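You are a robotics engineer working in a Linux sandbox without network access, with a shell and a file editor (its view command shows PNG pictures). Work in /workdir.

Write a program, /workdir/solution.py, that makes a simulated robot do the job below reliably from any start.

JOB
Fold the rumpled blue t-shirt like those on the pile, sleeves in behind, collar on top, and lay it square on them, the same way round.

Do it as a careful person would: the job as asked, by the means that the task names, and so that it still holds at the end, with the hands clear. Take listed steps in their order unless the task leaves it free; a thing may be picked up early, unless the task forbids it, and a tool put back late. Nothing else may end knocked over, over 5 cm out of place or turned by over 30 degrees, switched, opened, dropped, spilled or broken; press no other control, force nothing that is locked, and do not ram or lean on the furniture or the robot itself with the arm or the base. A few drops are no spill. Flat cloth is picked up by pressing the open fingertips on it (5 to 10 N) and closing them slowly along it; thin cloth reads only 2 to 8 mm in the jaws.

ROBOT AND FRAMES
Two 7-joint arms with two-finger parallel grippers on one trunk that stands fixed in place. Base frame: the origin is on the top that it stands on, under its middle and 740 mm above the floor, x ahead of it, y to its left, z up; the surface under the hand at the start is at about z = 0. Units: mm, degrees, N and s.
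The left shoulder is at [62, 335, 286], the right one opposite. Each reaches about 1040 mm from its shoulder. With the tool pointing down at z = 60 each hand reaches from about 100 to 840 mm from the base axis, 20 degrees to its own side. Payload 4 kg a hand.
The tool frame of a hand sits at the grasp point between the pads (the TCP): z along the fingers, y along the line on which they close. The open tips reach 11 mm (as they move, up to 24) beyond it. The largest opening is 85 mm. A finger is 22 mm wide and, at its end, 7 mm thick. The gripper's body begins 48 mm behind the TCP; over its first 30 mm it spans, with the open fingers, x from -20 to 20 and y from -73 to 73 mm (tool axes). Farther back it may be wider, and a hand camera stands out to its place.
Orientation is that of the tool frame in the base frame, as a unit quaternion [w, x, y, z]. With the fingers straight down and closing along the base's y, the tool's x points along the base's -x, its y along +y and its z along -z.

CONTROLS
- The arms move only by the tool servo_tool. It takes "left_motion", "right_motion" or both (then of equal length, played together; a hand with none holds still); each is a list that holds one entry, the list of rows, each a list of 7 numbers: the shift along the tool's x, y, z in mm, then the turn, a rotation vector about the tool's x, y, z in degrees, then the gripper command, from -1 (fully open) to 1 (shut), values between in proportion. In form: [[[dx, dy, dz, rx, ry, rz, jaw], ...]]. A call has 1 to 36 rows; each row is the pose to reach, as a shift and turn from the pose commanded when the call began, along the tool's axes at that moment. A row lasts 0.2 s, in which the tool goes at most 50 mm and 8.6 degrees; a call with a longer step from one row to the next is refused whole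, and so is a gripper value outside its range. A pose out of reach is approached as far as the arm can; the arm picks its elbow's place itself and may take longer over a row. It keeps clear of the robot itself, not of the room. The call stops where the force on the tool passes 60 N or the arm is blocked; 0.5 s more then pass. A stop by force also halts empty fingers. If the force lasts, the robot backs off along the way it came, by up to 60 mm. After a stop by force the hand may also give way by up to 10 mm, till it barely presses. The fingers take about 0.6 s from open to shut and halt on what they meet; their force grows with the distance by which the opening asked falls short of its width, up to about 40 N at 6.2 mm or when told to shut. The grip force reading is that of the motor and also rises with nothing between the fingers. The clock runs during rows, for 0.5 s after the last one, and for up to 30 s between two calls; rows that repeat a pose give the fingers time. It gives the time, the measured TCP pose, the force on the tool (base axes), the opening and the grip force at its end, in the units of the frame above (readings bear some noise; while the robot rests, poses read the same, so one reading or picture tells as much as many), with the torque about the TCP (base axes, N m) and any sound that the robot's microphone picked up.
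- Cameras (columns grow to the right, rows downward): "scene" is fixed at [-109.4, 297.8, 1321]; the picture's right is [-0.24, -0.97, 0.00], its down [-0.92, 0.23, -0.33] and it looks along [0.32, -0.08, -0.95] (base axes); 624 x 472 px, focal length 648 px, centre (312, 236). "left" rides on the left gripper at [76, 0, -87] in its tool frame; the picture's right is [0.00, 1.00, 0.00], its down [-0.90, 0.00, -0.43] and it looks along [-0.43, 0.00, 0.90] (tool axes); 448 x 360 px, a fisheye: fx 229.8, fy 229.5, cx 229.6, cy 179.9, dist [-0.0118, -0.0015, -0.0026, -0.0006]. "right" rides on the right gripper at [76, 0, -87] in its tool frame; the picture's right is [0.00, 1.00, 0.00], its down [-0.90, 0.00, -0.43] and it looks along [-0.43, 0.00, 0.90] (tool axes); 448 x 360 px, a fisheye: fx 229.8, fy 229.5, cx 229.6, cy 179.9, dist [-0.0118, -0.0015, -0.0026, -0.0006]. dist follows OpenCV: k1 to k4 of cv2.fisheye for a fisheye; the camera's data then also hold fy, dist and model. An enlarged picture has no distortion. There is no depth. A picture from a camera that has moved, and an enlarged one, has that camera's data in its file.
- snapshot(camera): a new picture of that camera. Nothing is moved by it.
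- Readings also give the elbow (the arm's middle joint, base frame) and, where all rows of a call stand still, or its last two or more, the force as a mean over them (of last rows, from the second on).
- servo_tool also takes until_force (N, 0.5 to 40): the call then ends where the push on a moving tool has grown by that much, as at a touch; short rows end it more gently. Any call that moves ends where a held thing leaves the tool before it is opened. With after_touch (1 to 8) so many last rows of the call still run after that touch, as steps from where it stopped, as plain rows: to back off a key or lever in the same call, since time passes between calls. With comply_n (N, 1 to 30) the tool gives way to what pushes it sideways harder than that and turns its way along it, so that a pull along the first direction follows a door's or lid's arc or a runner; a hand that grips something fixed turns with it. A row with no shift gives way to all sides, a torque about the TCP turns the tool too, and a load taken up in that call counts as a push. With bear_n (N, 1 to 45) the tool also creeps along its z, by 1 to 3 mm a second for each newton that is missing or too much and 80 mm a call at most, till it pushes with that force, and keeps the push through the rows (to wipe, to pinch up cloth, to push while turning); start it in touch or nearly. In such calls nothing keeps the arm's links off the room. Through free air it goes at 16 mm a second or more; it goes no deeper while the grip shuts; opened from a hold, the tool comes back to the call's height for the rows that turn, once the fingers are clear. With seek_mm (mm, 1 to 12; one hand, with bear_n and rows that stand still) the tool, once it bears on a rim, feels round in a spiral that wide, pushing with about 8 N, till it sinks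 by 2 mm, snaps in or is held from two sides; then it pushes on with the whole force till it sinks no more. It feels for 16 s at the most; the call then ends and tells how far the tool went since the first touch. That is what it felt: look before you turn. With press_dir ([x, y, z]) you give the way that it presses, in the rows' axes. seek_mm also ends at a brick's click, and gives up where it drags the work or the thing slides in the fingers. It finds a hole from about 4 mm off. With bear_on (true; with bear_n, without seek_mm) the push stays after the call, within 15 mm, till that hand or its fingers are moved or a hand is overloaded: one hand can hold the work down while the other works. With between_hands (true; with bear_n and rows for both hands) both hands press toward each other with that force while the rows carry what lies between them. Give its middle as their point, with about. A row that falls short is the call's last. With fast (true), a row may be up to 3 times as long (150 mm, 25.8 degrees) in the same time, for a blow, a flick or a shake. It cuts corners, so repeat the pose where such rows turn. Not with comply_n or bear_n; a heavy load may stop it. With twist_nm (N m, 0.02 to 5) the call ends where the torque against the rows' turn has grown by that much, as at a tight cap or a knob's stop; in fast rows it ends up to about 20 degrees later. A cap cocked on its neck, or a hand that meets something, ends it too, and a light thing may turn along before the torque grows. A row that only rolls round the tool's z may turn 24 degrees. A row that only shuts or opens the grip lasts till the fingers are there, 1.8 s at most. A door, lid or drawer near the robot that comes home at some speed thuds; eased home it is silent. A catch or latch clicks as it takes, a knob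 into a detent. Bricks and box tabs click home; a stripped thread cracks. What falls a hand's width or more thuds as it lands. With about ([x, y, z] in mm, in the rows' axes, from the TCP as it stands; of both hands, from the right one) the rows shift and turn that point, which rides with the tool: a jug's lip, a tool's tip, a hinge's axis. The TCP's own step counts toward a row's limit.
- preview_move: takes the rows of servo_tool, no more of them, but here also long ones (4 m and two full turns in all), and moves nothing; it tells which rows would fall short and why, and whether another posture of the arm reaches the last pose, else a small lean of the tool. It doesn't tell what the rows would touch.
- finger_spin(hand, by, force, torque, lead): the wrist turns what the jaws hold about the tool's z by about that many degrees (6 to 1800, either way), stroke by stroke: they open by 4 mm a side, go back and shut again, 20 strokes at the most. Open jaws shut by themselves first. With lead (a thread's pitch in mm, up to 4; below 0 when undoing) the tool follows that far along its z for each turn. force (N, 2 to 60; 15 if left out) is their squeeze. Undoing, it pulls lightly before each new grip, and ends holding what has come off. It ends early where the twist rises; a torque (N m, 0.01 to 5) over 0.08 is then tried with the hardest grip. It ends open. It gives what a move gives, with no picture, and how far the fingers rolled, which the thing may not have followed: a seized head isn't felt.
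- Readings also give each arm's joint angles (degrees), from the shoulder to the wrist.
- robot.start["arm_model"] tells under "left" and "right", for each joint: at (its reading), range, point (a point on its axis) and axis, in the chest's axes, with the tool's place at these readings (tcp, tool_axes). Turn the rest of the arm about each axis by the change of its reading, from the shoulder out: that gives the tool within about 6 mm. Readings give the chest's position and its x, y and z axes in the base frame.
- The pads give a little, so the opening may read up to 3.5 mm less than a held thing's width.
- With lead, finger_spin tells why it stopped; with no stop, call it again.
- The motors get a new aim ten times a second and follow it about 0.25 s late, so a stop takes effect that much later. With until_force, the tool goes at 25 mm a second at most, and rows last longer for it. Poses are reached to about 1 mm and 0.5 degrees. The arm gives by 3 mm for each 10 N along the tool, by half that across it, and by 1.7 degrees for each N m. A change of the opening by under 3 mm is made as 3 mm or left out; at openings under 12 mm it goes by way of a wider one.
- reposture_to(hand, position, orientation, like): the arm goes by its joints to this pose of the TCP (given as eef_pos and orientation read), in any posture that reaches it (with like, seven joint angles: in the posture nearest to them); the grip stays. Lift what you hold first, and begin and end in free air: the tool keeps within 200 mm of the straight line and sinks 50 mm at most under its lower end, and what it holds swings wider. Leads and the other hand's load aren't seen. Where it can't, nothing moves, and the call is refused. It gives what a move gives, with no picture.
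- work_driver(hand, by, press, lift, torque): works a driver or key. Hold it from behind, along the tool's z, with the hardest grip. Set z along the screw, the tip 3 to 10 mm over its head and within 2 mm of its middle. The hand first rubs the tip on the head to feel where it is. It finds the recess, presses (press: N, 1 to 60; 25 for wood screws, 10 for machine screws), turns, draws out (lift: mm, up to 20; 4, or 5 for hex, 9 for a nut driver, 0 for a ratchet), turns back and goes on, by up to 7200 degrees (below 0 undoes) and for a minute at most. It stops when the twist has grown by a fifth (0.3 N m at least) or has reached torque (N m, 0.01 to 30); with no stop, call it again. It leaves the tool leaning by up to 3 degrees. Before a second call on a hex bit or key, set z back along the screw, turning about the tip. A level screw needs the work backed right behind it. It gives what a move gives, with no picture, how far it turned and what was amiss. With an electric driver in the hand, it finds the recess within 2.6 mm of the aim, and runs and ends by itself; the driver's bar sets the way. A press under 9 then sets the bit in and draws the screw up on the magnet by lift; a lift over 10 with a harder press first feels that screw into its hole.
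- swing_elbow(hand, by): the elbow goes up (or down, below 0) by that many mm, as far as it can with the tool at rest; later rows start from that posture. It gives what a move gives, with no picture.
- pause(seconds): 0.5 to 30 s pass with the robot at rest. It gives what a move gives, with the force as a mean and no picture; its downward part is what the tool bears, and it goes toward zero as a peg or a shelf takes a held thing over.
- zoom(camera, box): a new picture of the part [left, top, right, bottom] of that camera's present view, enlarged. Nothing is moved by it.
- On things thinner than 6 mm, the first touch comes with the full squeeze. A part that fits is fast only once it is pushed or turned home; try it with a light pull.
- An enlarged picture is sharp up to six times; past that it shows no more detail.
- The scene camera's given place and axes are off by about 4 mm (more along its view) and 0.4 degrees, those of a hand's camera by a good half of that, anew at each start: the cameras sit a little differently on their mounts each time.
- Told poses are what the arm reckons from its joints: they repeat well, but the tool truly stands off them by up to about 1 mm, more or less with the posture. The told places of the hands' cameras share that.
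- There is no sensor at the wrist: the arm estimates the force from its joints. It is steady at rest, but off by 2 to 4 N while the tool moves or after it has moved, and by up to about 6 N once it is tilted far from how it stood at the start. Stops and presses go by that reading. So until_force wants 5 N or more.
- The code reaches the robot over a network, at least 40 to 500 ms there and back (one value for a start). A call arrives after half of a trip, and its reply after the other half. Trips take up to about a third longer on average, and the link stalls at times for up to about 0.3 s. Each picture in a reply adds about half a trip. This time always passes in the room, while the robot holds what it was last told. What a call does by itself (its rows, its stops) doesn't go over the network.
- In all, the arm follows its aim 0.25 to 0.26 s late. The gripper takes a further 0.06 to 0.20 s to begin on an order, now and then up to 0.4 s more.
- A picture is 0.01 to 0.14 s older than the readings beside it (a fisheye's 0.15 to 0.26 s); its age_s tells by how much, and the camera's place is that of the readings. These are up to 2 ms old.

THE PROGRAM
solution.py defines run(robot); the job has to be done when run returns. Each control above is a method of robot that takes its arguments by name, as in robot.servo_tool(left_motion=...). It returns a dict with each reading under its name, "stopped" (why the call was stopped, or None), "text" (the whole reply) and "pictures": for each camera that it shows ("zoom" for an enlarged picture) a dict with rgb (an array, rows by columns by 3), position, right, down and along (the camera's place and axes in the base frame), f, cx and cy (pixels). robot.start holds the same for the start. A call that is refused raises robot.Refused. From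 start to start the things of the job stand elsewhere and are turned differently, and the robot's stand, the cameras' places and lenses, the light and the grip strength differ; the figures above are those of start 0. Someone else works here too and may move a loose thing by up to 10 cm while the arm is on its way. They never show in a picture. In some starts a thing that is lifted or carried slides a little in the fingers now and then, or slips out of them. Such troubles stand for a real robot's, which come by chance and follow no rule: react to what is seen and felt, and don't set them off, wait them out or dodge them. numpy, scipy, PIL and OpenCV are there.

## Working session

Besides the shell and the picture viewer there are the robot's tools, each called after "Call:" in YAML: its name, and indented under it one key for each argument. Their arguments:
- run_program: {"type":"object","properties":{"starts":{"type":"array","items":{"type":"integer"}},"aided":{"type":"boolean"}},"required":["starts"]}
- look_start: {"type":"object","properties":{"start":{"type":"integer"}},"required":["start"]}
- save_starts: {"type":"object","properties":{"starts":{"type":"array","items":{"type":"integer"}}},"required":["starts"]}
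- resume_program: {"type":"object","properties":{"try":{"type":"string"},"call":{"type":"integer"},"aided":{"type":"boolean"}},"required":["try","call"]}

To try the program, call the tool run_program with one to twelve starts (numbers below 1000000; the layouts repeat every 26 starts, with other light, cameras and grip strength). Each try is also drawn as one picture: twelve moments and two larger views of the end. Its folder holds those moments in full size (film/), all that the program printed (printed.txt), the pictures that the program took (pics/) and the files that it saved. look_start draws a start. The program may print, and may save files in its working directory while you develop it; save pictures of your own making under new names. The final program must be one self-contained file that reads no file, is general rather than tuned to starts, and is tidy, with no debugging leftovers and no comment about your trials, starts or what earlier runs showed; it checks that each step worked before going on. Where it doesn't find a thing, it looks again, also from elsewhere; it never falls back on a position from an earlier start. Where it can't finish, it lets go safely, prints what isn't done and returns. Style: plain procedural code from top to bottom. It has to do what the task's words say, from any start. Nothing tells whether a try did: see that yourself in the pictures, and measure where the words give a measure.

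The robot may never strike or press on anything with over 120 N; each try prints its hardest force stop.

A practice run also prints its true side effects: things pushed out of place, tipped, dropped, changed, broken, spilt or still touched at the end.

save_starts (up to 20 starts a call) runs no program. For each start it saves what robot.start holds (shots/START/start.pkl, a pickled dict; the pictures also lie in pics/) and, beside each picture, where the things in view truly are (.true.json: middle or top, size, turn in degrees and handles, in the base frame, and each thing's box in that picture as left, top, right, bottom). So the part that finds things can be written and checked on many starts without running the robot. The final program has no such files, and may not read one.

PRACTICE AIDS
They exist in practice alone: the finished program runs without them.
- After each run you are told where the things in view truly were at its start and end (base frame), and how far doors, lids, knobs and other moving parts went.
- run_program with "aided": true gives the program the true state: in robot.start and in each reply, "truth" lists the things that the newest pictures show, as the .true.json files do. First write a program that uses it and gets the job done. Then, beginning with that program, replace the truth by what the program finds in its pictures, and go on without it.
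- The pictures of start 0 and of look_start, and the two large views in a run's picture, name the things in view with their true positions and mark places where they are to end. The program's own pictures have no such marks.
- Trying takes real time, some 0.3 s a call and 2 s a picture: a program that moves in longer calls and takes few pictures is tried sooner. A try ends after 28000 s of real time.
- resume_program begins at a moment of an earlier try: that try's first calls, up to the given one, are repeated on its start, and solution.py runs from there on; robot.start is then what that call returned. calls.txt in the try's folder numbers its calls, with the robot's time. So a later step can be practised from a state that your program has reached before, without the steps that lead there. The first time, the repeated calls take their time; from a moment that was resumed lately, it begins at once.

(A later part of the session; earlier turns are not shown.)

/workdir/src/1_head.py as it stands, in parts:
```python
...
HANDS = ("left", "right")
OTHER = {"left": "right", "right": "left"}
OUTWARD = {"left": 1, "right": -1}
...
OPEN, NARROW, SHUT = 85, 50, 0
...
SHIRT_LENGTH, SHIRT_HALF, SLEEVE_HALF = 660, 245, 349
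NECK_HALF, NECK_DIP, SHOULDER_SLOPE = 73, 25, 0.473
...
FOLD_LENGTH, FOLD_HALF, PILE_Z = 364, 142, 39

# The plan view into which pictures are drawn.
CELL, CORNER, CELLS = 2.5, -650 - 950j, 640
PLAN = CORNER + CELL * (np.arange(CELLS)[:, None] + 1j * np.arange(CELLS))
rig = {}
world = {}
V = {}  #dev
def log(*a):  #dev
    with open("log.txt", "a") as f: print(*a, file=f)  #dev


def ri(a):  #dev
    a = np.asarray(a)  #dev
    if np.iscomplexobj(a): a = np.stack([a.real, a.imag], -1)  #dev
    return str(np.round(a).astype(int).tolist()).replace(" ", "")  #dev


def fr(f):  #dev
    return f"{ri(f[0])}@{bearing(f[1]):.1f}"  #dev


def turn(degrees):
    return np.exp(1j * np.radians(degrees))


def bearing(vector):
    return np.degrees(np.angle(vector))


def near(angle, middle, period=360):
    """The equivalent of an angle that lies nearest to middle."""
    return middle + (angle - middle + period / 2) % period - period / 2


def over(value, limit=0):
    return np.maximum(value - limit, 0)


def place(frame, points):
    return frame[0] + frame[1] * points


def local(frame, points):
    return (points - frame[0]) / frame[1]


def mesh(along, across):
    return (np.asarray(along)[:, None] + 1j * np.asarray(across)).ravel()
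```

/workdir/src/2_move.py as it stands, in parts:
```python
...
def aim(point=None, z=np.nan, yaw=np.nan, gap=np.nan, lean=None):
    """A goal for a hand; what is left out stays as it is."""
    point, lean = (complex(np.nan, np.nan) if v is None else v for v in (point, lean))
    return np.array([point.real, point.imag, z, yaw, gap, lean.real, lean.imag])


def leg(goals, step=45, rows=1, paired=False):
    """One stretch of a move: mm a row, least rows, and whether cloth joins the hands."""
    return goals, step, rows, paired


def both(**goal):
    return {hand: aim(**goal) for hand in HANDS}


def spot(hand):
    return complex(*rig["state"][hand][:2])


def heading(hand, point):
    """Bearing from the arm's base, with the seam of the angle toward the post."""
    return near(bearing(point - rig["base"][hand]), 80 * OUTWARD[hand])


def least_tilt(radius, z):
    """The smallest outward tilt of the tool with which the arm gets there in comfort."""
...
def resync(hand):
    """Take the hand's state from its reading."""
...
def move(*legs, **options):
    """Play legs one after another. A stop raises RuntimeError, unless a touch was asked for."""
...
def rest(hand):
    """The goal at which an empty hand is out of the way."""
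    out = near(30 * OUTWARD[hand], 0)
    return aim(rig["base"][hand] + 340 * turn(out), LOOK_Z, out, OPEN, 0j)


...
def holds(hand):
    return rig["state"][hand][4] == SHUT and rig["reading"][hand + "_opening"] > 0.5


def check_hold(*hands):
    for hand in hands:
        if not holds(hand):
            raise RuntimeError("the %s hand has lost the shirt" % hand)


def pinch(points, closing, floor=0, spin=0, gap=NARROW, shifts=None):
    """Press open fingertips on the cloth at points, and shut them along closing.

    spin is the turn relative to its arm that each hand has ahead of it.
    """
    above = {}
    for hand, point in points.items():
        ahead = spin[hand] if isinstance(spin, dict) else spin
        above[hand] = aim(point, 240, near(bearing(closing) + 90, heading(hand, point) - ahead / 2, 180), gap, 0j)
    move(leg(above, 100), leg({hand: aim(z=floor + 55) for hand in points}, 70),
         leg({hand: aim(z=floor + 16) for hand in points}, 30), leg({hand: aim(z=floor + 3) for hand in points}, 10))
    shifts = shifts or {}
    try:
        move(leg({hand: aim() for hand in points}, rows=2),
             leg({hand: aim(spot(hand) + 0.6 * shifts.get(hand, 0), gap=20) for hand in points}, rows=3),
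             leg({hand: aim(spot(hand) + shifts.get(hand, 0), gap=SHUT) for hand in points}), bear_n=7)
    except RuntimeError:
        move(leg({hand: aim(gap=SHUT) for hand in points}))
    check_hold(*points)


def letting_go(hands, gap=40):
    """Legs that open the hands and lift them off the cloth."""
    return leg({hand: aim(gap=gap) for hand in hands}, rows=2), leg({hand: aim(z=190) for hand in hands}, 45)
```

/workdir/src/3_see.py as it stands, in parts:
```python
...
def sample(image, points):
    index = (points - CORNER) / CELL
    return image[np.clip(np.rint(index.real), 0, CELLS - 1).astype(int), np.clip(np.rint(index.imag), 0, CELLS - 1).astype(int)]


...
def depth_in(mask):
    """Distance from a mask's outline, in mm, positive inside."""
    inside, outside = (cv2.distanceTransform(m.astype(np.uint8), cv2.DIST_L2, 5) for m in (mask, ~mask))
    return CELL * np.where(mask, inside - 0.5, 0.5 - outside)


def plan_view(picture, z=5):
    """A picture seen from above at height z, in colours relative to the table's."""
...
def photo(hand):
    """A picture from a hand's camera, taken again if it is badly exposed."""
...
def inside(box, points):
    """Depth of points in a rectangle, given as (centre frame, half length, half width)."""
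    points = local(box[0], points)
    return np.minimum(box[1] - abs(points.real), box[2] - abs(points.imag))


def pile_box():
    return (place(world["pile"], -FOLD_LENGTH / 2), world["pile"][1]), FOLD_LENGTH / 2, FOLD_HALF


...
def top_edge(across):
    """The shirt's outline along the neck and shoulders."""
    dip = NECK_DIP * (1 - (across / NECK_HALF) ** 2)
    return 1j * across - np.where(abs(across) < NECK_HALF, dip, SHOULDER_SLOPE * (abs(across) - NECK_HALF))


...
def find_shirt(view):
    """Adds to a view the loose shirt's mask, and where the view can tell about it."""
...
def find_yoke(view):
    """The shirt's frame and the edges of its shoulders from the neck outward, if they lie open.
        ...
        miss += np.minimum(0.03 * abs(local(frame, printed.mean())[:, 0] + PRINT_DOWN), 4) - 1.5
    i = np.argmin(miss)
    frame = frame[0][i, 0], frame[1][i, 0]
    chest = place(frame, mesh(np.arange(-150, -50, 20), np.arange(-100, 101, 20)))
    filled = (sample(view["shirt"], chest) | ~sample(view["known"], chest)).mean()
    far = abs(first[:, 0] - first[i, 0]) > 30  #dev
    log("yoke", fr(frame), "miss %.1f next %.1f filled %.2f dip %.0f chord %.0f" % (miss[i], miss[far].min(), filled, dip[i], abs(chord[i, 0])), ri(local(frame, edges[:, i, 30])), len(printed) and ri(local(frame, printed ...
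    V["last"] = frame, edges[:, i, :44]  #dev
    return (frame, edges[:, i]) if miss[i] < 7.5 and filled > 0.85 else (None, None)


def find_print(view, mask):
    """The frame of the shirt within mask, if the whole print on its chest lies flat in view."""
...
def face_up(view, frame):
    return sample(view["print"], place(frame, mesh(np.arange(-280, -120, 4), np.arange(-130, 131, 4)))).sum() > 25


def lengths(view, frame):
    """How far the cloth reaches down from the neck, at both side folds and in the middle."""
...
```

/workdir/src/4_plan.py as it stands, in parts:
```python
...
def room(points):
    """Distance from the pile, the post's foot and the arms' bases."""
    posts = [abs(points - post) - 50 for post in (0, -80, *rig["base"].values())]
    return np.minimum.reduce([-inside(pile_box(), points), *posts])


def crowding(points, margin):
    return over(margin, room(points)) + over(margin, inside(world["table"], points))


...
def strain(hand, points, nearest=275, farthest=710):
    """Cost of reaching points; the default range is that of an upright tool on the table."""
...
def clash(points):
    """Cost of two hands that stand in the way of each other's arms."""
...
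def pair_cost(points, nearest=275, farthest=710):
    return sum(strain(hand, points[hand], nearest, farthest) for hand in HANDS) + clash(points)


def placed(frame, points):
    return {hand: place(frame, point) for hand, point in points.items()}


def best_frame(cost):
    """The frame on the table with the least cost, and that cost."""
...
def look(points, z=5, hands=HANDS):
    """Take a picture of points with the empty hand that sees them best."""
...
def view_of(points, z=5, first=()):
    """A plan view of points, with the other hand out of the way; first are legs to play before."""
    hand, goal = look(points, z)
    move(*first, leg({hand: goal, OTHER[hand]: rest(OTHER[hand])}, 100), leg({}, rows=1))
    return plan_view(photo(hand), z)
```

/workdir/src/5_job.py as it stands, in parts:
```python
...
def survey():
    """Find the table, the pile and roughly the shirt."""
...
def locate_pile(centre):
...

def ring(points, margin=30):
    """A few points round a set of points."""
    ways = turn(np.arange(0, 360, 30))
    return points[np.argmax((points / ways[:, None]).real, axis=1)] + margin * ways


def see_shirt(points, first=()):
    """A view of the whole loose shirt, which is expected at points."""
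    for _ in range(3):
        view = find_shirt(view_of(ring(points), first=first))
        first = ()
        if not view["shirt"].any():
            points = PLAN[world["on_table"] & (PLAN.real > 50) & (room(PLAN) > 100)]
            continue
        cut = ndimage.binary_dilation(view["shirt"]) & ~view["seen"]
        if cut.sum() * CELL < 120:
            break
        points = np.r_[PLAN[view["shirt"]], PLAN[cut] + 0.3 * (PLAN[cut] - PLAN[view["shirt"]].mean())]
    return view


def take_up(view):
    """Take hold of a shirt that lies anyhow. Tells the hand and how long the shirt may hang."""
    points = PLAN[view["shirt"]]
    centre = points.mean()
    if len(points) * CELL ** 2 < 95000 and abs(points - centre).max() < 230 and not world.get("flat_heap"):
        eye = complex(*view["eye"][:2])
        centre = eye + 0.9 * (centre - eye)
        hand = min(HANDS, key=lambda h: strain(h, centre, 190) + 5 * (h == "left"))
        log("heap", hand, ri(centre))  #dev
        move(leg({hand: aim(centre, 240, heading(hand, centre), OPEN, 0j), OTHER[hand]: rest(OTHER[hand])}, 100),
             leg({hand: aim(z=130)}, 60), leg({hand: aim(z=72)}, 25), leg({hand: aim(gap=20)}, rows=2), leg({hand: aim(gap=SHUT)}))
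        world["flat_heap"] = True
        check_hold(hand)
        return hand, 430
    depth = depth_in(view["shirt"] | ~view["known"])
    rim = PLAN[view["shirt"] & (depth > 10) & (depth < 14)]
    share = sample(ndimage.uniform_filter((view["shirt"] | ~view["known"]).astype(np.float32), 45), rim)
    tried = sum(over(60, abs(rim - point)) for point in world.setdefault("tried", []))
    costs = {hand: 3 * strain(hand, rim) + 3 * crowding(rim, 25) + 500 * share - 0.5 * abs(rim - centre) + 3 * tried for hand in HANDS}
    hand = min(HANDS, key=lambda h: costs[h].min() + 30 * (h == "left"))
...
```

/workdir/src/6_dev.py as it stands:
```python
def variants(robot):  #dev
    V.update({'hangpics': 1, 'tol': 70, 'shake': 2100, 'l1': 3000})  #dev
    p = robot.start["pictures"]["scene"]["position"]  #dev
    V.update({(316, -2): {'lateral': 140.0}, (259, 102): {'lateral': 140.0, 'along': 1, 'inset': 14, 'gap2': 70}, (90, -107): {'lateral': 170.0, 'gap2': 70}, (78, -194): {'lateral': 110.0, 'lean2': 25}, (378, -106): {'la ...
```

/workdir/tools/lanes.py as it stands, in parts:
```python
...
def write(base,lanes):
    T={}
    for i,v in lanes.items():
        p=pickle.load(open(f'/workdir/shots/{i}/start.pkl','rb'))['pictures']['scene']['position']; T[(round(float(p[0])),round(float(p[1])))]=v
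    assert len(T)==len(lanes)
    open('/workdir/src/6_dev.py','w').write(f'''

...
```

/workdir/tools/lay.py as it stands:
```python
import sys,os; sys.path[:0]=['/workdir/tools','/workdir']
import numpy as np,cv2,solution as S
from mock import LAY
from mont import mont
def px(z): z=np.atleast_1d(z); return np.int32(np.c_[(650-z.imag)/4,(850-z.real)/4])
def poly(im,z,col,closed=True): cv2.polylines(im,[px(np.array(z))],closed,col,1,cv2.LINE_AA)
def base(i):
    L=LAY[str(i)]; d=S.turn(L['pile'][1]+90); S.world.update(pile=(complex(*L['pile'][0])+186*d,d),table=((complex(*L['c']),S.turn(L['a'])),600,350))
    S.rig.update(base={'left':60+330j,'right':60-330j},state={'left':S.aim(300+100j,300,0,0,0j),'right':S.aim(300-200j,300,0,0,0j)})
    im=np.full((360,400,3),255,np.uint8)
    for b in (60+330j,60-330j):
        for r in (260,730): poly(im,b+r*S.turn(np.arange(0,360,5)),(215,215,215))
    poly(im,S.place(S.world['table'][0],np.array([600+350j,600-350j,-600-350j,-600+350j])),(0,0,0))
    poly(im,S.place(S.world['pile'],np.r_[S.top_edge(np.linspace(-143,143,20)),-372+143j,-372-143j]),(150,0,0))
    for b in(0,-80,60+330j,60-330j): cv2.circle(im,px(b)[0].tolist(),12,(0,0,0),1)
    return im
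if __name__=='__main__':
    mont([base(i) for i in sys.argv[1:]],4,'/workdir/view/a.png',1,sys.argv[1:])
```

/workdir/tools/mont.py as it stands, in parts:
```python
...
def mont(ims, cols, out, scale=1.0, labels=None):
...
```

View /workdir/view/a.png

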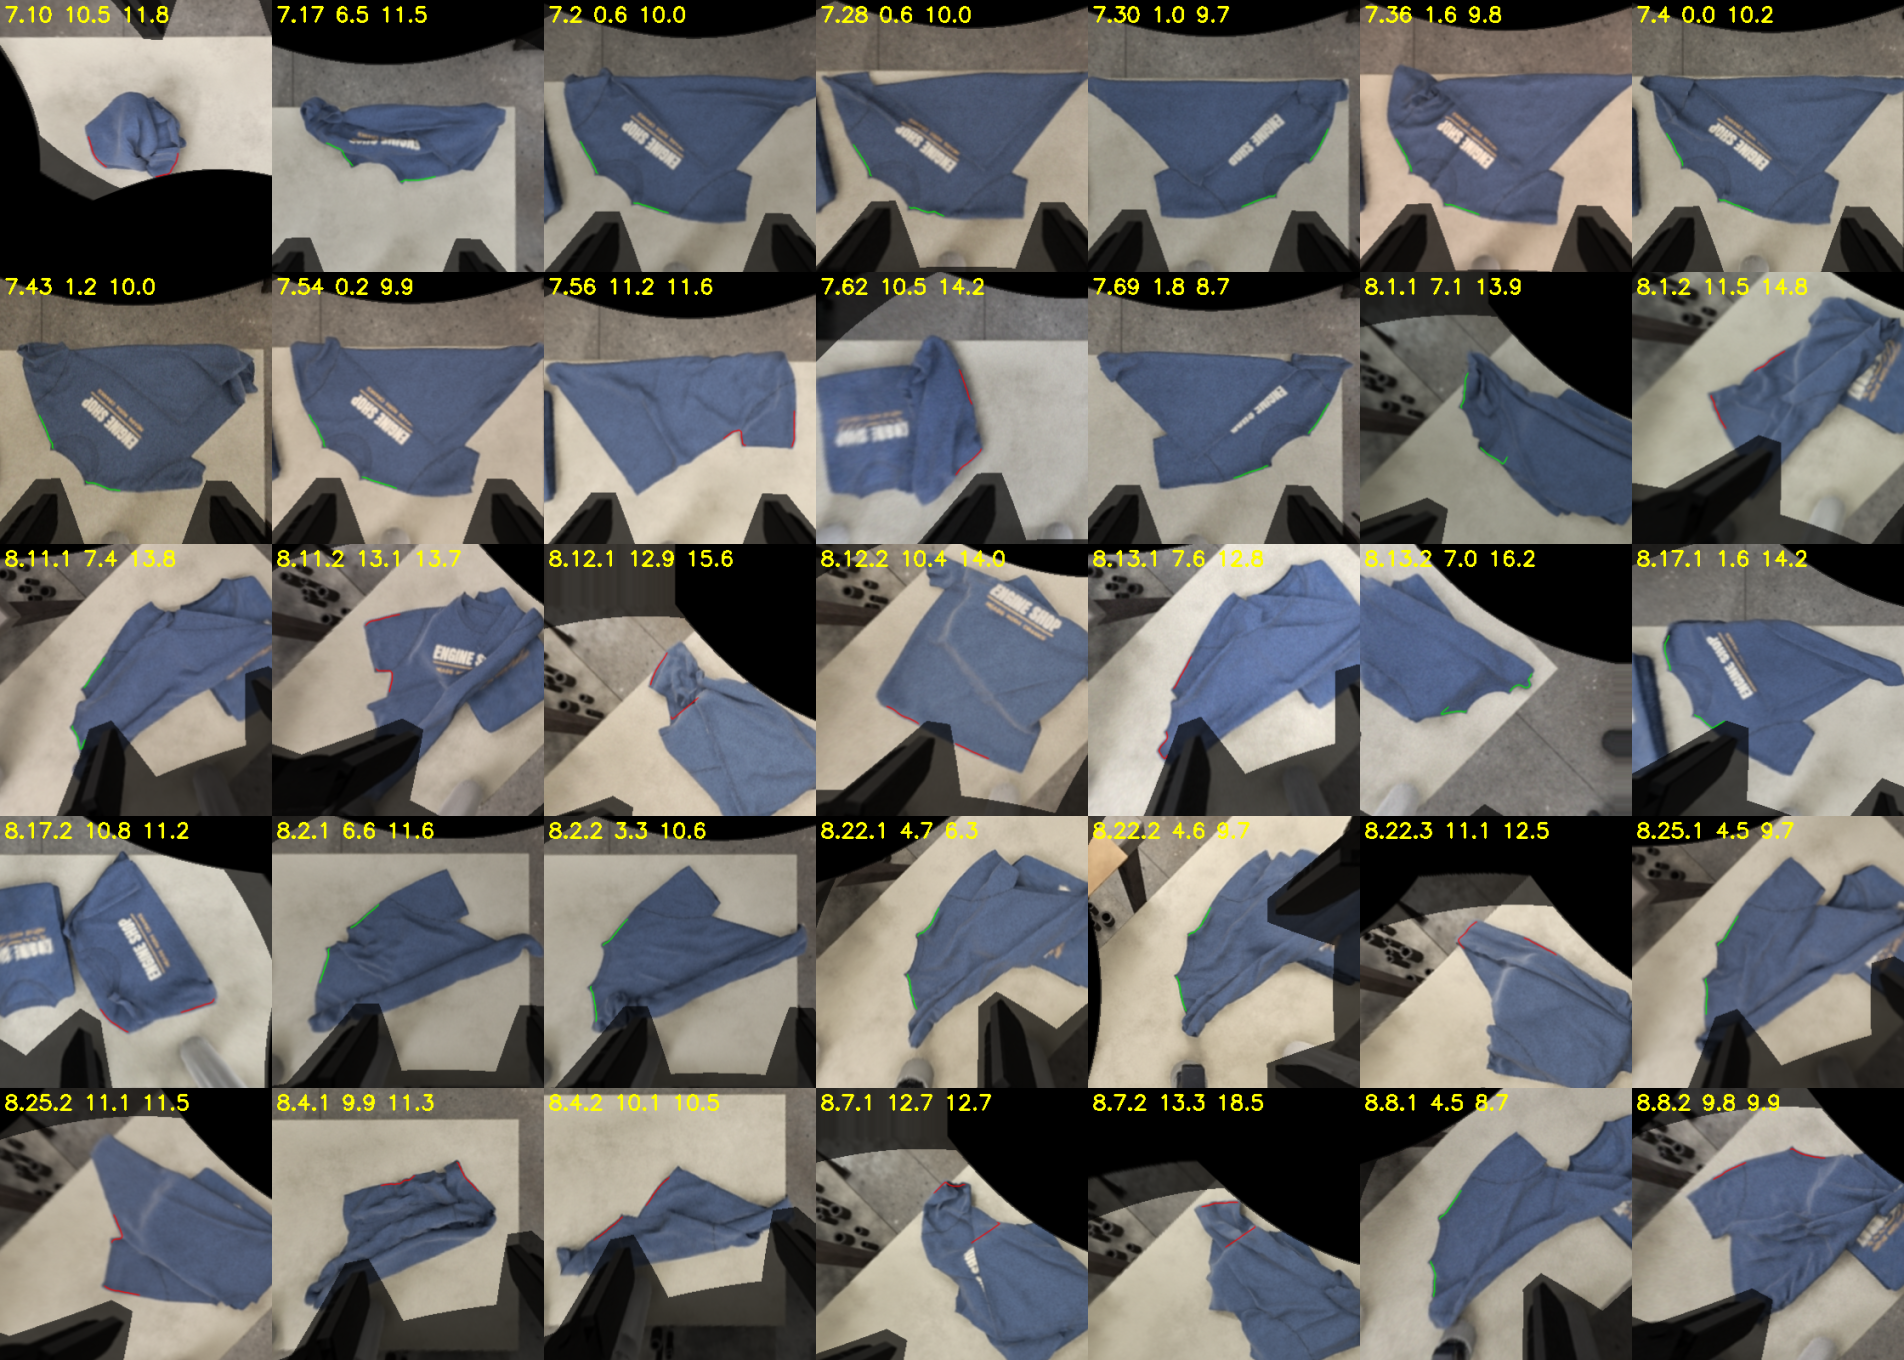

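```bash
cd /workdir; sed -i 's/if miss\[i\] < 7.5 and/if miss[i] < 8.3 and/' src/3_see.py; python3 - <<'E'
s=open('src/5_job.py').read()
a=s.index('def ring('); head=s[:a]
new='''def ring(points, margin=30):
    """A few points round a set of points."""
    ways = turn(np.arange(0, 360, 30))
    return points[np.argmax((points / ways[:, None]).real, axis=1)] + margin * ways


def see_shirt(points, first=()):
    """A view of the loose shirt, which is expected at points."""
    for _ in range(3):
        view = find_shirt(view_of(ring(points), first=first))
        first = ()
        if not view["shirt"].any():
            points = PLAN[world["on_table"] & (PLAN.real > 50) & (room(PLAN) > 100)]
            continue
        cut = ndimage.binary_dilation(view["shirt"]) & ~view["seen"] & (inside(world["table"], PLAN) > 0)
        if cut.sum() * CELL < 200 or find_print(view, view["shirt"]) or find_yoke(view)[0]:
            break
        points = np.r_[PLAN[view["shirt"]], PLAN[cut] + 0.3 * (PLAN[cut] - PLAN[view["shirt"]].mean())]
    return view


def take_up(view, toward=0j):
    """Take hold of a shirt that lies anyhow, by its top or by a corner that points toward.

    Tells the hand, and how high it has to go for the shirt to hang free.
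    """
    points = PLAN[view["shirt"]]
    centre = points.mean()
    if len(points) * CELL ** 2 < 95000 and abs(points - centre).max() < 230 and not world.get("flat_heap"):
        eye = complex(*view["eye"][:2])
        centre = eye + 0.9 * (centre - eye)
        hand = min(HANDS, key=lambda h: strain(h, centre, 190) + 15 * (h == world["sleeve_hand"]))
        log("heap", hand, ri(centre))  #dev
        move(leg({hand: aim(centre, 240, heading(hand, centre), OPEN, 0j), OTHER[hand]: rest(OTHER[hand])}, 100),
             leg({hand: aim(z=130)}, 60), leg({hand: aim(z=72)}, 25), leg({hand: aim(gap=20)}, rows=2), leg({hand: aim(gap=SHUT)}))
        world["flat_heap"] = True
        check_hold(hand)
        return hand, 520
    depth = depth_in(view["shirt"] | ~view["known"])
    rim = PLAN[view["shirt"] & (depth > 12) & (depth < 16)]
    share = sample(ndimage.uniform_filter((view["shirt"] | ~view["known"]).astype(np.float32), 45), rim)
    cost = 3 * crowding(rim, 25) + 500 * share - 0.3 * abs(rim - centre) - 0.6 * ((rim - centre) * np.conj(toward)).real
    cost += sum(3 * over(60, abs(rim - point)) for point in world.setdefault("tried", []))
    costs = {hand: cost + 2 * strain(hand, rim, 250, 750) + 80 * (hand != world["sleeve_hand"]) for hand in HANDS}
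    hand = min(HANDS, key=lambda h: costs[h].min())
    point = rim[np.argmin(costs[hand])]
    world["tried"] = world["tried"][-2:] + [point]
    log("corner", hand, ri(point))  #dev
    move(leg({OTHER[hand]: rest(OTHER[hand])}, 100))
    pinch({hand: point}, {hand: any_closing(hand, point, 1j * (point - centre))})
    return hand, 790


def trail(holder, top, first=()):
    """Hang the shirt from one hand and lay its lowest part on the table.

    Tells the tip of that tail, the way in which it was drawn, and the length that hung.
    """
    taker, run, sink = OTHER[holder], V.get("run", 430), 310

    def cost(frame):
        total = sum(crowding(place(frame, s), 120) for s in (30, 110, 190)) + crowding(place(frame, 300), 60) + crowding(place(frame, run), 20) / 2
        total = total + 3 * sum(strain(taker, place(frame, s), 300, 690) for s in (20, 190))
        total = total + 3 * sum(strain(holder, place(frame, s), 250, 720) for s in (0, run / 2, run))
        total = total + 3 * clash({taker: place(frame, 190), holder: place(frame, run)})
        return total + 0.1 * abs(place(frame, run) - rig["base"][holder]) + 0.1 * abs(frame[0] - rig["base"][taker]) + 0.03 * abs(frame[0] - spot(holder))

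    frame, worst = best_frame(cost)
    log("trail", holder, fr(frame), "cost %.0f" % worst)  #dev
    rig["busy"] = place(frame, np.array([0, run / 2, run]))
    _, stand = look(place(frame, mesh([-70, 260], [-110, 110])), hands=[taker])
    start = frame[0]
    legs = [*first, leg({holder: aim(z=max(rig["state"][holder][2], 200))}, 60),
            leg({holder: aim(start, min(top + 80, 800), heading(holder, start), lean=0j), taker: stand}, 80), leg({}, rows=2)]
    for _ in range(3):
        move(*legs, *[leg({holder: aim(place(frame, share * run), top - share * sink)}, 55) for share in (0, 0.25, 0.5, 0.75, 1)])
        check_hold(holder)
        points = local(frame, PLAN[find_shirt(plan_view(photo(taker)))["shirt"]])
        points = points[(abs(points.imag) < 200) & (points.real > -200)]
        landing = np.min(points.real, initial=run)
        length = top - landing * sink / run
        log("tail top %.0f landing %.0f" % (top, landing))  #dev
        if landing < -50 and top < 700:
            top = min(top + 250, 790)
        elif landing > 220:
            top = max(length + 50 if landing < 330 else top - 230, sink + 90)
        else:
            tip = points[np.argmin(points.real)]
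            return place(frame, points[abs(points - tip) < 32].mean()), frame[1], length
        legs = [leg({holder: aim(start, min(top + 60, 800))}, 80), leg({}, rows=2)]
    raise RuntimeError("no tail of the shirt shows on the table")


def pair_goals(points, z, lean=0j):
    """Goals for two hands joined by cloth; they turn with the line between them."""
    swing = near(bearing(points["left"] - points["right"]), 90) - near(bearing(spot("left") - spot("right")), 90)
    return {hand: aim(points[hand], z, rig["state"][hand][3] + swing, lean=lean) for hand in HANDS}


def spin_to(points, goals):
    """How far each wrist turns when a pair of hands goes from points to goals."""
    swing = near(bearing(goals["left"] - goals["right"]), 90) - near(bearing(points["left"] - points["right"]), 90)
    return {hand: swing - heading(hand, goals[hand]) + heading(hand, points[hand]) for hand in HANDS}


def lift(floor, shift, z, goals, top):
    """Raise what both hands have pinched, toward the bulk of the cloth, and hang it over goals."""
    move(leg(both(z=floor + 60), 35), leg({hand: aim(spot(hand) + shift, z) for hand in HANDS}, 70, paired=True),
         leg(pair_goals(goals, top), 60, paired=True), leg({}, rows=2))
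    check_hold(*HANDS)
    photo("scene")  #dev


def laying(frame, grips, path, lean=0):
    """Legs that take the grips through a path of (offset in the frame, z), let go and rise.

    At the end the fingers lean by so many degrees toward the cloth that trails behind them.
    """
    back = frame[1] * (path[-2][0] - path[-1][0]) / abs(path[-2][0] - path[-1][0])
    legs = [leg(pair_goals(placed(frame, grips, offset), z, lean * back * (z < 100)), 45, paired=True) for offset, z in path]
    away = placed((frame[0] - 50 * np.sin(np.radians(lean)) * back, frame[1]), grips, path[-1][0])
    return [*legs, leg(both(gap=V.get("loose", 36)), rows=2), leg({hand: aim(away[hand], path[-1][1] + 45) for hand in HANDS}, 25),
            leg(both(z=200, lean=0j), 50)]


def plan_spread(half, sleeve_hand):
    """Where to lay a shirt that hangs by a sleeve and a hem corner, so that its shoulders can be taken.

    Tells the cost, the frame of the held line at the end, and each hand's side in it.
    """
    neck_line = np.array([-110 + 344j, -239 + 280j, -330 + 166j, -363 + 24j])
    shoulders = np.array([-150 + 310j, -345 + 75j])

    def cost(frame, side):
        grips = {hand: 1j * side * OUTWARD[hand] * half for hand in HANDS}
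        total = 3 * sum(pair_cost(placed(frame, grips, s), 220, 820) for s in (-SPREAD_RUN, -SPREAD_RUN / 2, 0))
        total = total + sum(over(0, inside(world["table"], point)) for point in placed(frame, grips).values())
        total = total + sum(2 * over(limit, inside(world["table"], place(frame, point)))
                            for point, limit in ((0, 100), (-200j, 0), (200j, 0), (-SPREAD_RUN, -50), (-400 - 200j, -50), (-400 + 200j, -50)))
        total = total + swept_cost(frame, -SPREAD_RUN, 0, half, 85)
        for hand in HANDS:
            shape = (lambda p: p) if side * OUTWARD[hand] > 0 else np.conj
            bad = sum(crowding(place(frame, point), 45) for point in shape(neck_line))
            bad = bad + 2 * either_way(*(place(frame, point) for point in shape(shoulders)), 280, 720)
            total = total + (1.0 if hand == sleeve_hand else 0.25) * np.minimum(bad, 250 + 0.1 * bad)
        return total

    (frame, worst), side = min(((best_frame(lambda f: cost(f, side)), side) for side in (1, -1)), key=lambda option: option[0][1])
    return worst, frame, {hand: 1j * side * OUTWARD[hand] for hand in HANDS}


def spread(hang, sleeve_hand):
    """Draw the shirt taut between the hands and lay it down."""
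    worst, frame, sides = plan_spread(hang / 2 - 20, sleeve_hand)
    log("spread", sleeve_hand, fr(frame), sides["left"], "cost %.0f" % worst)  #dev

    def grips(span):
        return {hand: side * span / 2 for hand, side in sides.items()}

    at = 100 - SPREAD_RUN
    low = min(HANDS, key=lambda hand: rig["state"][hand][2])
    legs = [leg({low: aim(z=150)}, 60),
            leg({hand: aim(point, 560, heading(hand, point), lean=0j) for hand, point in placed(frame, grips(hang - 170), at).items()}, 70, paired=True)]
    if V.get("shake"): legs += [leg({hand: aim(point, z) for hand, point in placed(frame, grips(hang - 140), at + s).items()}, 120, paired=True) for s, z in ((70, 620), (70, 620), (-40, 540), (-40, 540), (70, 620), (70, 620), (0, 560))]  #dev
    move(*legs, leg({hand: aim(point) for hand, point in placed(frame, grips(hang - 110), at).items()}, 30, paired=True))
    check_hold(*HANDS)
    move(leg({hand: aim(point) for hand, point in placed(frame, grips(hang + 60), at).items()}, 5, paired=True), until_force=6)
    check_hold(*HANDS)
    span = abs(spot("left") - spot("right")) - 4
    log("taut %.0f" % span)  #dev
    photo("scene")  #dev
    world["trailing"] = -frame[1]
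    return ("spread", place(frame, mesh([-430, -50], [-span / 2, span / 2])),
            laying(frame, grips(span), ((-SPREAD_RUN, 470), (-SPREAD_RUN / 2, 255), (0, 40))))


def shake_out(holder, top):
    """Pass the lowest point from hand to hand till two far corners are held, and lay the shirt out."""
    first = ()
    for _ in range(5):
        tip, way, length = trail(holder, top, first)
        taker = OTHER[holder]
        log("tip", ri(tip), "hang %.0f" % length)  #dev
        try:
            pinch({taker: tip}, {taker: any_closing(taker, tip, 1j * way)})
        except RuntimeError:
            first = letting_go([taker])
            continue
        if length > 640 and holds(holder):
            return spread(length, holder)
        first = [leg({holder: aim(gap=OPEN), taker: aim(z=70)}, rows=3),
                 leg({holder: aim(spot(holder) + 30 * way, max(rig["state"][holder][2] + 60, 330)), taker: aim(z=200)}, 70)]
        holder, top = taker, 790
    raise RuntimeError("the shirt doesn't hang out")


def shoulder_grips(frame, edges):
    """Where each hand takes a shoulder, on the table and in the shirt's frame, and the cost of reaching there."""
    options = []
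    for across in np.arange(110.0, V.get("lateral", 170) + 1, 10):
        point = complex(top_edge(np.array(across)))
        on_table = edges[:, int(abs(point - 1j * NECK_HALF) / CELL)] - 14 * frame[1]
        bend = over(abs(abs(local(frame, on_table + 14 * frame[1]) - local(frame, edges[:, 0])) - abs(point - 1j * NECK_HALF)), 4).sum()
        for hands in (HANDS, HANDS[::-1]):
            points = dict(zip(hands, on_table))
            cost = pair_cost(points, 230, 770) + crowding(on_table, 15).sum()
            options.append((cost + 3 * bend - 0.5 * across, points, dict(zip(hands, (point.conjugate() - 14, point - 14))), cost))
    return min(options, key=lambda option: option[0])[1:]


def plan_flat(grips):
    """Where to lay the shirt flat from these grips, so that its chest shows and its waist can be taken."""
    def cost(frame):
        total = 2 * sum(pair_cost(placed(frame, grips, s), 220, 810) for s in (-FLAT_RUN, -FLAT_RUN / 2, 0))
        waist = [place(frame, -FOLD_LENGTH + 1j * side * WAIST_GRIP) for side in (1, -1)]
        total = total + 3 * either_way(*waist, 285, 705) + 2 * sum(crowding(point, 55) for point in waist)
        total = total + sum(crowding(place(frame, p), 30) for p in mesh([-130, -240], [-110, 110]))
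        total = total + 0.5 * sum(crowding(place(frame, p), 15) for p in (73j, -73j, *mesh([-300, -430], [-SHIRT_HALF, 0, SHIRT_HALF])))
        total = total + sum(over(-90, inside(world["table"], place(frame, p))) for p in mesh([-60, -FLAT_RUN - 50], [-200, 200]))
        return total + swept_cost(frame, -FLAT_RUN - 50, -40, SHIRT_HALF, 60) + 0.2 * swept_cost(frame, -290, -150, SLEEVE_HALF, 50)

    return best_frame(cost)


def lay_flat(view, frame, points, grips):
    """Hang the shirt by its shoulders and lay it flat, face up."""
    if not face_up(view, frame):
        grips = {hand: point.conjugate() for hand, point in grips.items()}
    middle = sum(points.values()) / 2
    closings = {hand: any_closing(hand, point, frame[1]) for hand, point in points.items()}
    shifts = {hand: closings[hand] * ((middle - point) / abs(middle - point) / closings[hand]).real * NARROW / 2 for hand, point in points.items()}
    grips = {hand: point - 1j * np.sign(point.imag) * (3 + abs(shifts[hand])) for hand, point in grips.items()}
    goal, worst = plan_flat(grips)
    log("lay flat", fr(frame), "up" if face_up(view, frame) else "down", ri(list(points.values())), ri(list(grips.values())), "to", fr(goal), "cost %.0f" % worst)  #dev
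    run = max(run for run in range(FLAT_RUN, 681, 20) if run == FLAT_RUN or (
        pair_cost(placed(goal, grips, -run), 220, 810) + swept_cost(goal, -run - 50, -FLAT_RUN - 50, SHIRT_HALF, 60) < 20
        and inside(world["table"], place(goal, -run - 50 + np.array([-200j, 200j]))).min() > -70))
    pinch(points, closings, spin=spin_to(points, placed(goal, grips)), shifts=shifts)
    lift(0, 0.6 * (PLAN[view["shirt"]].mean() - middle), 420, placed(goal, grips, -run), 690)
    log("run", run)  #dev
    world["expect"] = goal  #dev
    return ("flat", place(goal, mesh([10, -450], [-250, 250])),
            laying(goal, grips, ((-run, 40 + 0.85 * run), (-run / 2, 40 + 0.42 * run), (0, 35))))


def side_grips(side, collar_hand, length=FOLD_LENGTH):
    """The two places on a side fold by which the doubled shirt is carried."""
    hem = 2 * length - SHIRT_LENGTH
    return {collar_hand: -max(hem, 45) - V.get("hemgrip", 28) + 1j * side * FOLD_HALF, OTHER[collar_hand]: 22 - length + 1j * side * FOLD_HALF}


def side_options(frame):
    """For each side fold and each hand at the collar: the cost of carrying from frame to the pile."""
    costs = {}
    for option in [(side, hand) for side in (1, -1) for hand in HANDS]:
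        grips = side_grips(*option)
        far = {hand: np.conj(point) for hand, point in grips.items()}
        costs[option] = (pair_cost(placed(world["pile"], grips), 200, 800) + pair_cost(placed(world["pile"], far), 190, 1000)
                         + pair_cost(placed(frame, grips), 290, 700))
    return costs


def waist_grips(view, frame):
    """Where each hand takes the flat shirt on the line of its cross fold, and the cost of reaching there."""
    down = V.get("length", FOLD_LENGTH)
    across = np.arange(0, 300.0)
    edges = []
    for side in (1, -1):
        line = place(frame, -down + np.arange(-30, 31, 10) + 1j * side * across[:, None])
        cloth = (sample(view["shirt"], line) | ~sample(view["known"], line)).all(1)
        edges.append(min(across[np.argmin(cloth)] if not cloth.all() else SHIRT_HALF, SHIRT_HALF))
    options = []
    for inset in np.arange(SHIRT_HALF - V.get("waist", WAIST_GRIP) - 15, 110, 10):
        on_line = [1j * (edges[0] - inset), -1j * (edges[1] - inset)]
        for hands in (HANDS, HANDS[::-1]):
            grips = dict(zip(hands, on_line))
            points = placed(frame, grips, -down)
            cost = pair_cost(points, 255, 735) + sum(crowding(point, 35) for point in points.values())
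            options.append((cost + 0.3 * inset, points, grips, cost + 3 * over(2 * SHIRT_HALF - 70, sum(edges))))
    log("waist", ri(edges), "cost %.0f" % min(options, key=lambda option: option[0])[3])  #dev
    return min(options, key=lambda option: option[0])[1:]


def plan_doubled(grips):
    """Where to lay the doubled shirt from these grips, so that a side fold can be taken to the pile."""
    def cost(frame):
        total = 2 * sum(pair_cost(placed(frame, grips, s), 220, 810) for s in (70, -130, 25 - FOLD_LENGTH))
        total = total + 3 * np.minimum.reduce(list(side_options(frame).values()))
        total = total + sum(crowding(place(frame, p), 45) for p in (73j, -73j, *mesh([-33, -FOLD_LENGTH / 2, -FOLD_LENGTH], [-FOLD_HALF, FOLD_HALF])))
        total = total + 0.7 * sum(crowding(place(frame, p), 20) for p in mesh([-90, -230, -FOLD_LENGTH], [-SHIRT_HALF, SHIRT_HALF]))
        total = total + 0.2 * sum(crowding(place(frame, p), 0) for p in mesh([-200], [-SLEEVE_HALF, SLEEVE_HALF]))
        return total + swept_cost(frame, -FOLD_LENGTH, 70, SHIRT_HALF, 60)

    return best_frame(cost)


def fold_length(frame, points, grips):
    """Hang the flat shirt by its waist and lay it down doubled, with its hem behind."""
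    goal, worst = plan_doubled(grips)
    gap = V.get("gap1", NARROW)
    hang = V.get("length", FOLD_LENGTH) - gap / 2
    log("length fold", fr(frame), ri(list(points.values())), ri(list(grips.values())), "to", fr(goal), "cost %.0f" % worst)  #dev
    pinch(points, dict.fromkeys(HANDS, frame[1]), spin=spin_to(points, placed(goal, grips, -hang)), gap=gap)
    lift(0, 0, 380, placed(goal, grips, 90), hang + 110)
    world["expect"] = goal  #dev
    path = ((110, hang + 50), (-hang / 2, hang / 2 - 20), (15 - hang, 25), (-hang, 20))
    return "doubled", place(goal, mesh([20, -FOLD_LENGTH - 20], [-280, 280])), laying(goal, grips, path, V.get("lean1", 0))


def squared(frame, ends):
    """The shirt's frame, turned half way to stand square on the fold at its lower end."""
    return frame[0], frame[1] * turn(np.clip(np.degrees((ends[2] - ends[0]) / (2 * FOLD_HALF - 20)), -4, 4) / 2)


def fold_sides(frame, length):
    """Hang the doubled shirt by one side fold and lay it on the pile with both sides behind."""
    locate_pile(pile_box()[0][0])
    costs = side_options(frame)
    side, collar_hand = min(costs, key=costs.get)
    grips = side_grips(side, collar_hand, length)
    points = placed(frame, grips)
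    pile = place(world["pile"], (length - FOLD_LENGTH) / 2), world["pile"][1]
    gap, inward = V.get("gap2", NARROW), -1j * side
    log("side fold", fr(frame), side, collar_hand, "cost %.0f" % min(costs.values()), ri(list(points.values())), "to", fr(pile), ri(list(placed(pile, grips).values())))  #dev
    pinch(points, dict.fromkeys(HANDS, 1j * frame[1]), spin=spin_to(points, placed(pile, grips, 100 * inward)), gap=gap)
    width, sleeve = 2 * FOLD_HALF + V.get("wider", 12), SLEEVE_HALF - FOLD_HALF
    lift(0, 150 * inward * frame[1], 380, placed(pile, grips, (width - sleeve) * inward), PILE_Z + width + sleeve + 30)
    path = ((width - sleeve, 2 * FOLD_HALF + sleeve - gap / 2), (width, 2 * FOLD_HALF - gap / 2 + 10), (gap / 2 + 15, 40), (gap / 2, 25))
    return "piled", None, laying(pile, grips, [(w * inward, PILE_Z + z) for w, z in path], V.get("lean2", 0))


def put_down():
    """Lower whatever is held to a free part of the table and let go. Tells where."""
    free = PLAN[::8, ::8].ravel()
    centre = free[np.argmin(crowding(free, 260) + sum(strain(hand, free, 300, 650) for hand in HANDS))]
    for hand in sorted(HANDS, key=lambda hand: rig["state"][hand][2]):
        if holds(hand) and not holds(OTHER[hand]):
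            move(leg({hand: aim(z=max(rig["state"][hand][2], 500)), OTHER[hand]: aim(z=max(rig["state"][OTHER[hand]][2], 200))}))
            move(leg({OTHER[hand]: rest(OTHER[hand])}, 80), leg({hand: aim(centre, 620, heading(hand, centre), lean=0j)}, 60), leg({hand: aim(z=120)}, 60))
        move(leg({hand: aim(gap=NARROW)}, rows=2), leg({hand: aim(z=max(rig["state"][hand][2], 200))}))
    return centre + mesh([-250, 250], [-250, 250])


def next_step(stage, view):
    """Do what the shirt's look calls for, up to the laying. Tells the new stage, where it will lie, and the legs that lay it."""
    yoke, edges = find_yoke(view)
    chest = find_print(view, view["shirt"])
    expect = world.pop("expect", None)  #dev
    if expect: log("expected", stage, fr(expect), *[f and (ri(local(expect, f[0])), round(bearing(f[1] / expect[1]), 1)) for f in (yoke, chest)])  #dev
    if chest and yoke and abs(chest[0] - yoke[0]) < 15:
        chest = (chest[0] + yoke[0]) / 2, (chest[1] + yoke[1]) / abs(chest[1] + yoke[1])
    if chest and stage == "doubled":
        ends = lengths(view, chest)
        log("lengths", ends)  #dev
        if abs(ends - FOLD_LENGTH).max() < V.get("tol", 15):
            return fold_sides(squared(chest, ends), ends.mean())
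    if chest and stage == "flat":
        points, grips, cost = waist_grips(view, chest)
        if cost < V.get("reach1", 60):
            cap("l1")  #dev
            return fold_length(chest, points, grips)
    if yoke:
        points, grips, cost = shoulder_grips(yoke, edges)
        log("shoulders cost %.0f" % cost)  #dev
        if cost < V.get("reach", 70):
            cap("flat")  #dev
            return lay_flat(view, yoke, points, grips)
    cap("again")  #dev
    return shake_out(*take_up(view, world["trailing"] if stage == "spread" else 0j))


def cap(name):  #dev
    if time.time() - rig["t0"] > V.get("cap_" + name, 1e9): raise TimeoutError("CAP")  #dev


def job():
    stage, points, legs = "rumpled", survey(), ()
    world["sleeve_hand"] = min(HANDS, key=lambda hand: plan_spread(350, hand)[0])
    for _ in range(16):
        try:
            if stage == "piled":
                view = view_of(ring(place(world["pile"], mesh([0, -FOLD_LENGTH], [-FOLD_HALF, FOLD_HALF])), 60), PILE_Z + 15, legs)
                photo("scene")  #dev
                chest = find_print(view, inside(pile_box(), PLAN) > -40)
                log("final", chest and (ri(local(world["pile"], chest[0])), round(bearing(chest[1] / world["pile"][1]), 1)))  #dev
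                return
            view = see_shirt(points, legs)
            photo("scene")  #dev
            if not view["shirt"].any():
                print("Not done: I can't find the shirt.")
                return
            stage, points, legs = next_step(stage, view)
        except RuntimeError as trouble:
            log("TROUBLE", trouble)  #dev
            stage, points, legs = "rumpled", put_down(), ()


def run(robot):
    rig.update(robot=robot, reading=robot.start, state={}, sent={}, base={})
    rig.update(t0=time.time(), n=0); world.clear(); variants(robot)  #dev
    for hand in HANDS:
        base = np.add(robot.start["arm_model"][hand]["point"][0], robot.start["chest position"])
        rig["base"][hand], rig["state"][hand] = complex(*base[:2]), aim(yaw=0, gap=OPEN)
        resync(hand)
    try:
        job()
    except Exception:  #dev
        log(traceback.format_exc()); print("EXC", traceback.format_exc()[-100:])  #dev
'''
open('src/5_job.py','w').write(head+new)

s=open('src/4_plan.py').read()
s=s.replace('''def placed(frame, points):
    return {hand: place(frame, point) for hand, point in points.items()}
''','''def either_way(one, other, nearest, farthest):
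    """Cost of taking two points, each with the hand that suits it."""
    return np.minimum(*(pair_cost(dict(zip(hands, (one, other))), nearest, farthest) for hands in (HANDS, HANDS[::-1])))


def swept_cost(frame, start, end, half, margin):
    """Cost of the robot's post and bases standing where cloth passes along a frame."""
    swept = (place(frame, (start + end) / 2), frame[1]), (end - start) / 2, half
    return sum(2 * over(inside(swept, post), -margin) for post in (0, *rig["base"].values()))


def any_closing(hand, point, wish):
    """The wished line of closing, or one on which both fingertips touch where the tool has to tilt."""
    out = point - rig["base"][hand]
    return wish / abs(wish) if abs(least_tilt(np.array([abs(out)]), np.zeros(1))[0]) < 3.5 else 1j * out / abs(out)


def placed(frame, points, offset=0):
    return {hand: place(frame, point + offset) for hand, point in points.items()}
''')
open('src/4_plan.py','w').write(s)

s=open('src/2_move.py').read()
s=s.replace('def pinch(points, closing, floor=0, spin=0, gap=NARROW, shifts=None):','def pinch(points, closings, floor=0, spin=None, gap=NARROW, shifts=None):')
s=s.replace('shut them along closing.','shut them along closings.')
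s=s.replace('''        ahead = spin[hand] if isinstance(spin, dict) else spin
        above[hand] = aim(point, 240, near(bearing(closing) + 90,''','''        ahead = spin[hand] if spin else 0
        above[hand] = aim(point, 240, near(bearing(closings[hand]) + 90,''')
open('src/2_move.py','w').write(s)

s=open('src/1_head.py').read()
s=s.replace('''# The plan view''','''# Laying: how far the hands travel, and how far from the middle they take the waist.
SPREAD_RUN, FLAT_RUN, WAIST_GRIP = 480, 480, 195

# The plan view''')
open('src/1_head.py','w').write(s)
E
cat > tools/plans.py <<'E'
import sys,os; sys.path[:0]=['/workdir/tools','/workdir']
from lay import *
import time
os.chdir('/tmp'); open('log.txt','w')
shirt=np.r_[S.top_edge(np.linspace(-204,204,30)),-189+349j,-289+292j,-279+242j,-660+245j,-660-245j,-279-242j,-289-292j,-189-349j]
dbl=np.where(shirt.real<-364,-364+1j*shirt.imag,shirt)
def arrows(im,f,g,a,b,col):
    for h in g: cv2.arrowedLine(im,px(S.place(f,g[h]+a))[0].tolist(),px(S.place(f,g[h]+b))[0].tolist(),(255,0,255) if h=='left' else (0,170,170),1,tipLength=.05)
ims=[];lab=[]
for i in sys.argv[1:]:
    t=time.time(); im=base(i)
    r={h:S.plan_spread(350,h) for h in S.HANDS}; h=min(r,key=lambda h:r[h][0]); c,f,sd=r[h]
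    sh=np.array([379j,-110+344j,-239+280j,-330+166j,-363+24j,-353-168j,-240-186j,-216-140j,-379j])
    poly(im,S.place(f,sh if sd[h].imag>0 else sh.conj()),(0,0,255)); arrows(im,f,{k:350*v for k,v in sd.items()},-S.SPREAD_RUN,0,0)
    ims.append(im); lab.append(f"{i} {h[0]} {r['left'][0]:.0f} {r['right'][0]:.0f}")
    for sg in (1,-1):
        im=base(i); g={'left':-60+165j*sg,'right':-60-165j*sg}; f,c=S.plan_flat(g); poly(im,S.place(f,shirt),(0,0,255)); arrows(im,f,g,-S.FLAT_RUN,0,0); ims.append(im); lab.append(f'{c:.0f}')
    for sg in (1,-1):
        im=base(i); g={'left':195j*sg,'right':-195j*sg}; f,c=S.plan_doubled(g); poly(im,S.place(f,dbl),(0,0,255)); arrows(im,f,g,110,-339,0); o=S.side_options(f); k=min(o,key=o.get)
        for hh,p in S.side_grips(*k).items():
            for ff in (f,S.world['pile']): cv2.circle(im,px(S.place(ff,p))[0].tolist(),4,(255,0,255) if hh=='left' else (0,170,170),-1)
        ims.append(im); lab.append(f'{c:.0f} {o[k]:.0f}')
    print(i,round(time.time()-t,1))
mont(ims,5,'/workdir/view/a.png',0.95,lab)
E
./mk.sh; python3 tools/plans.py 1 6 12 2
```

```text
1 0.3
6 0.3
12 0.3
2 0.3
```

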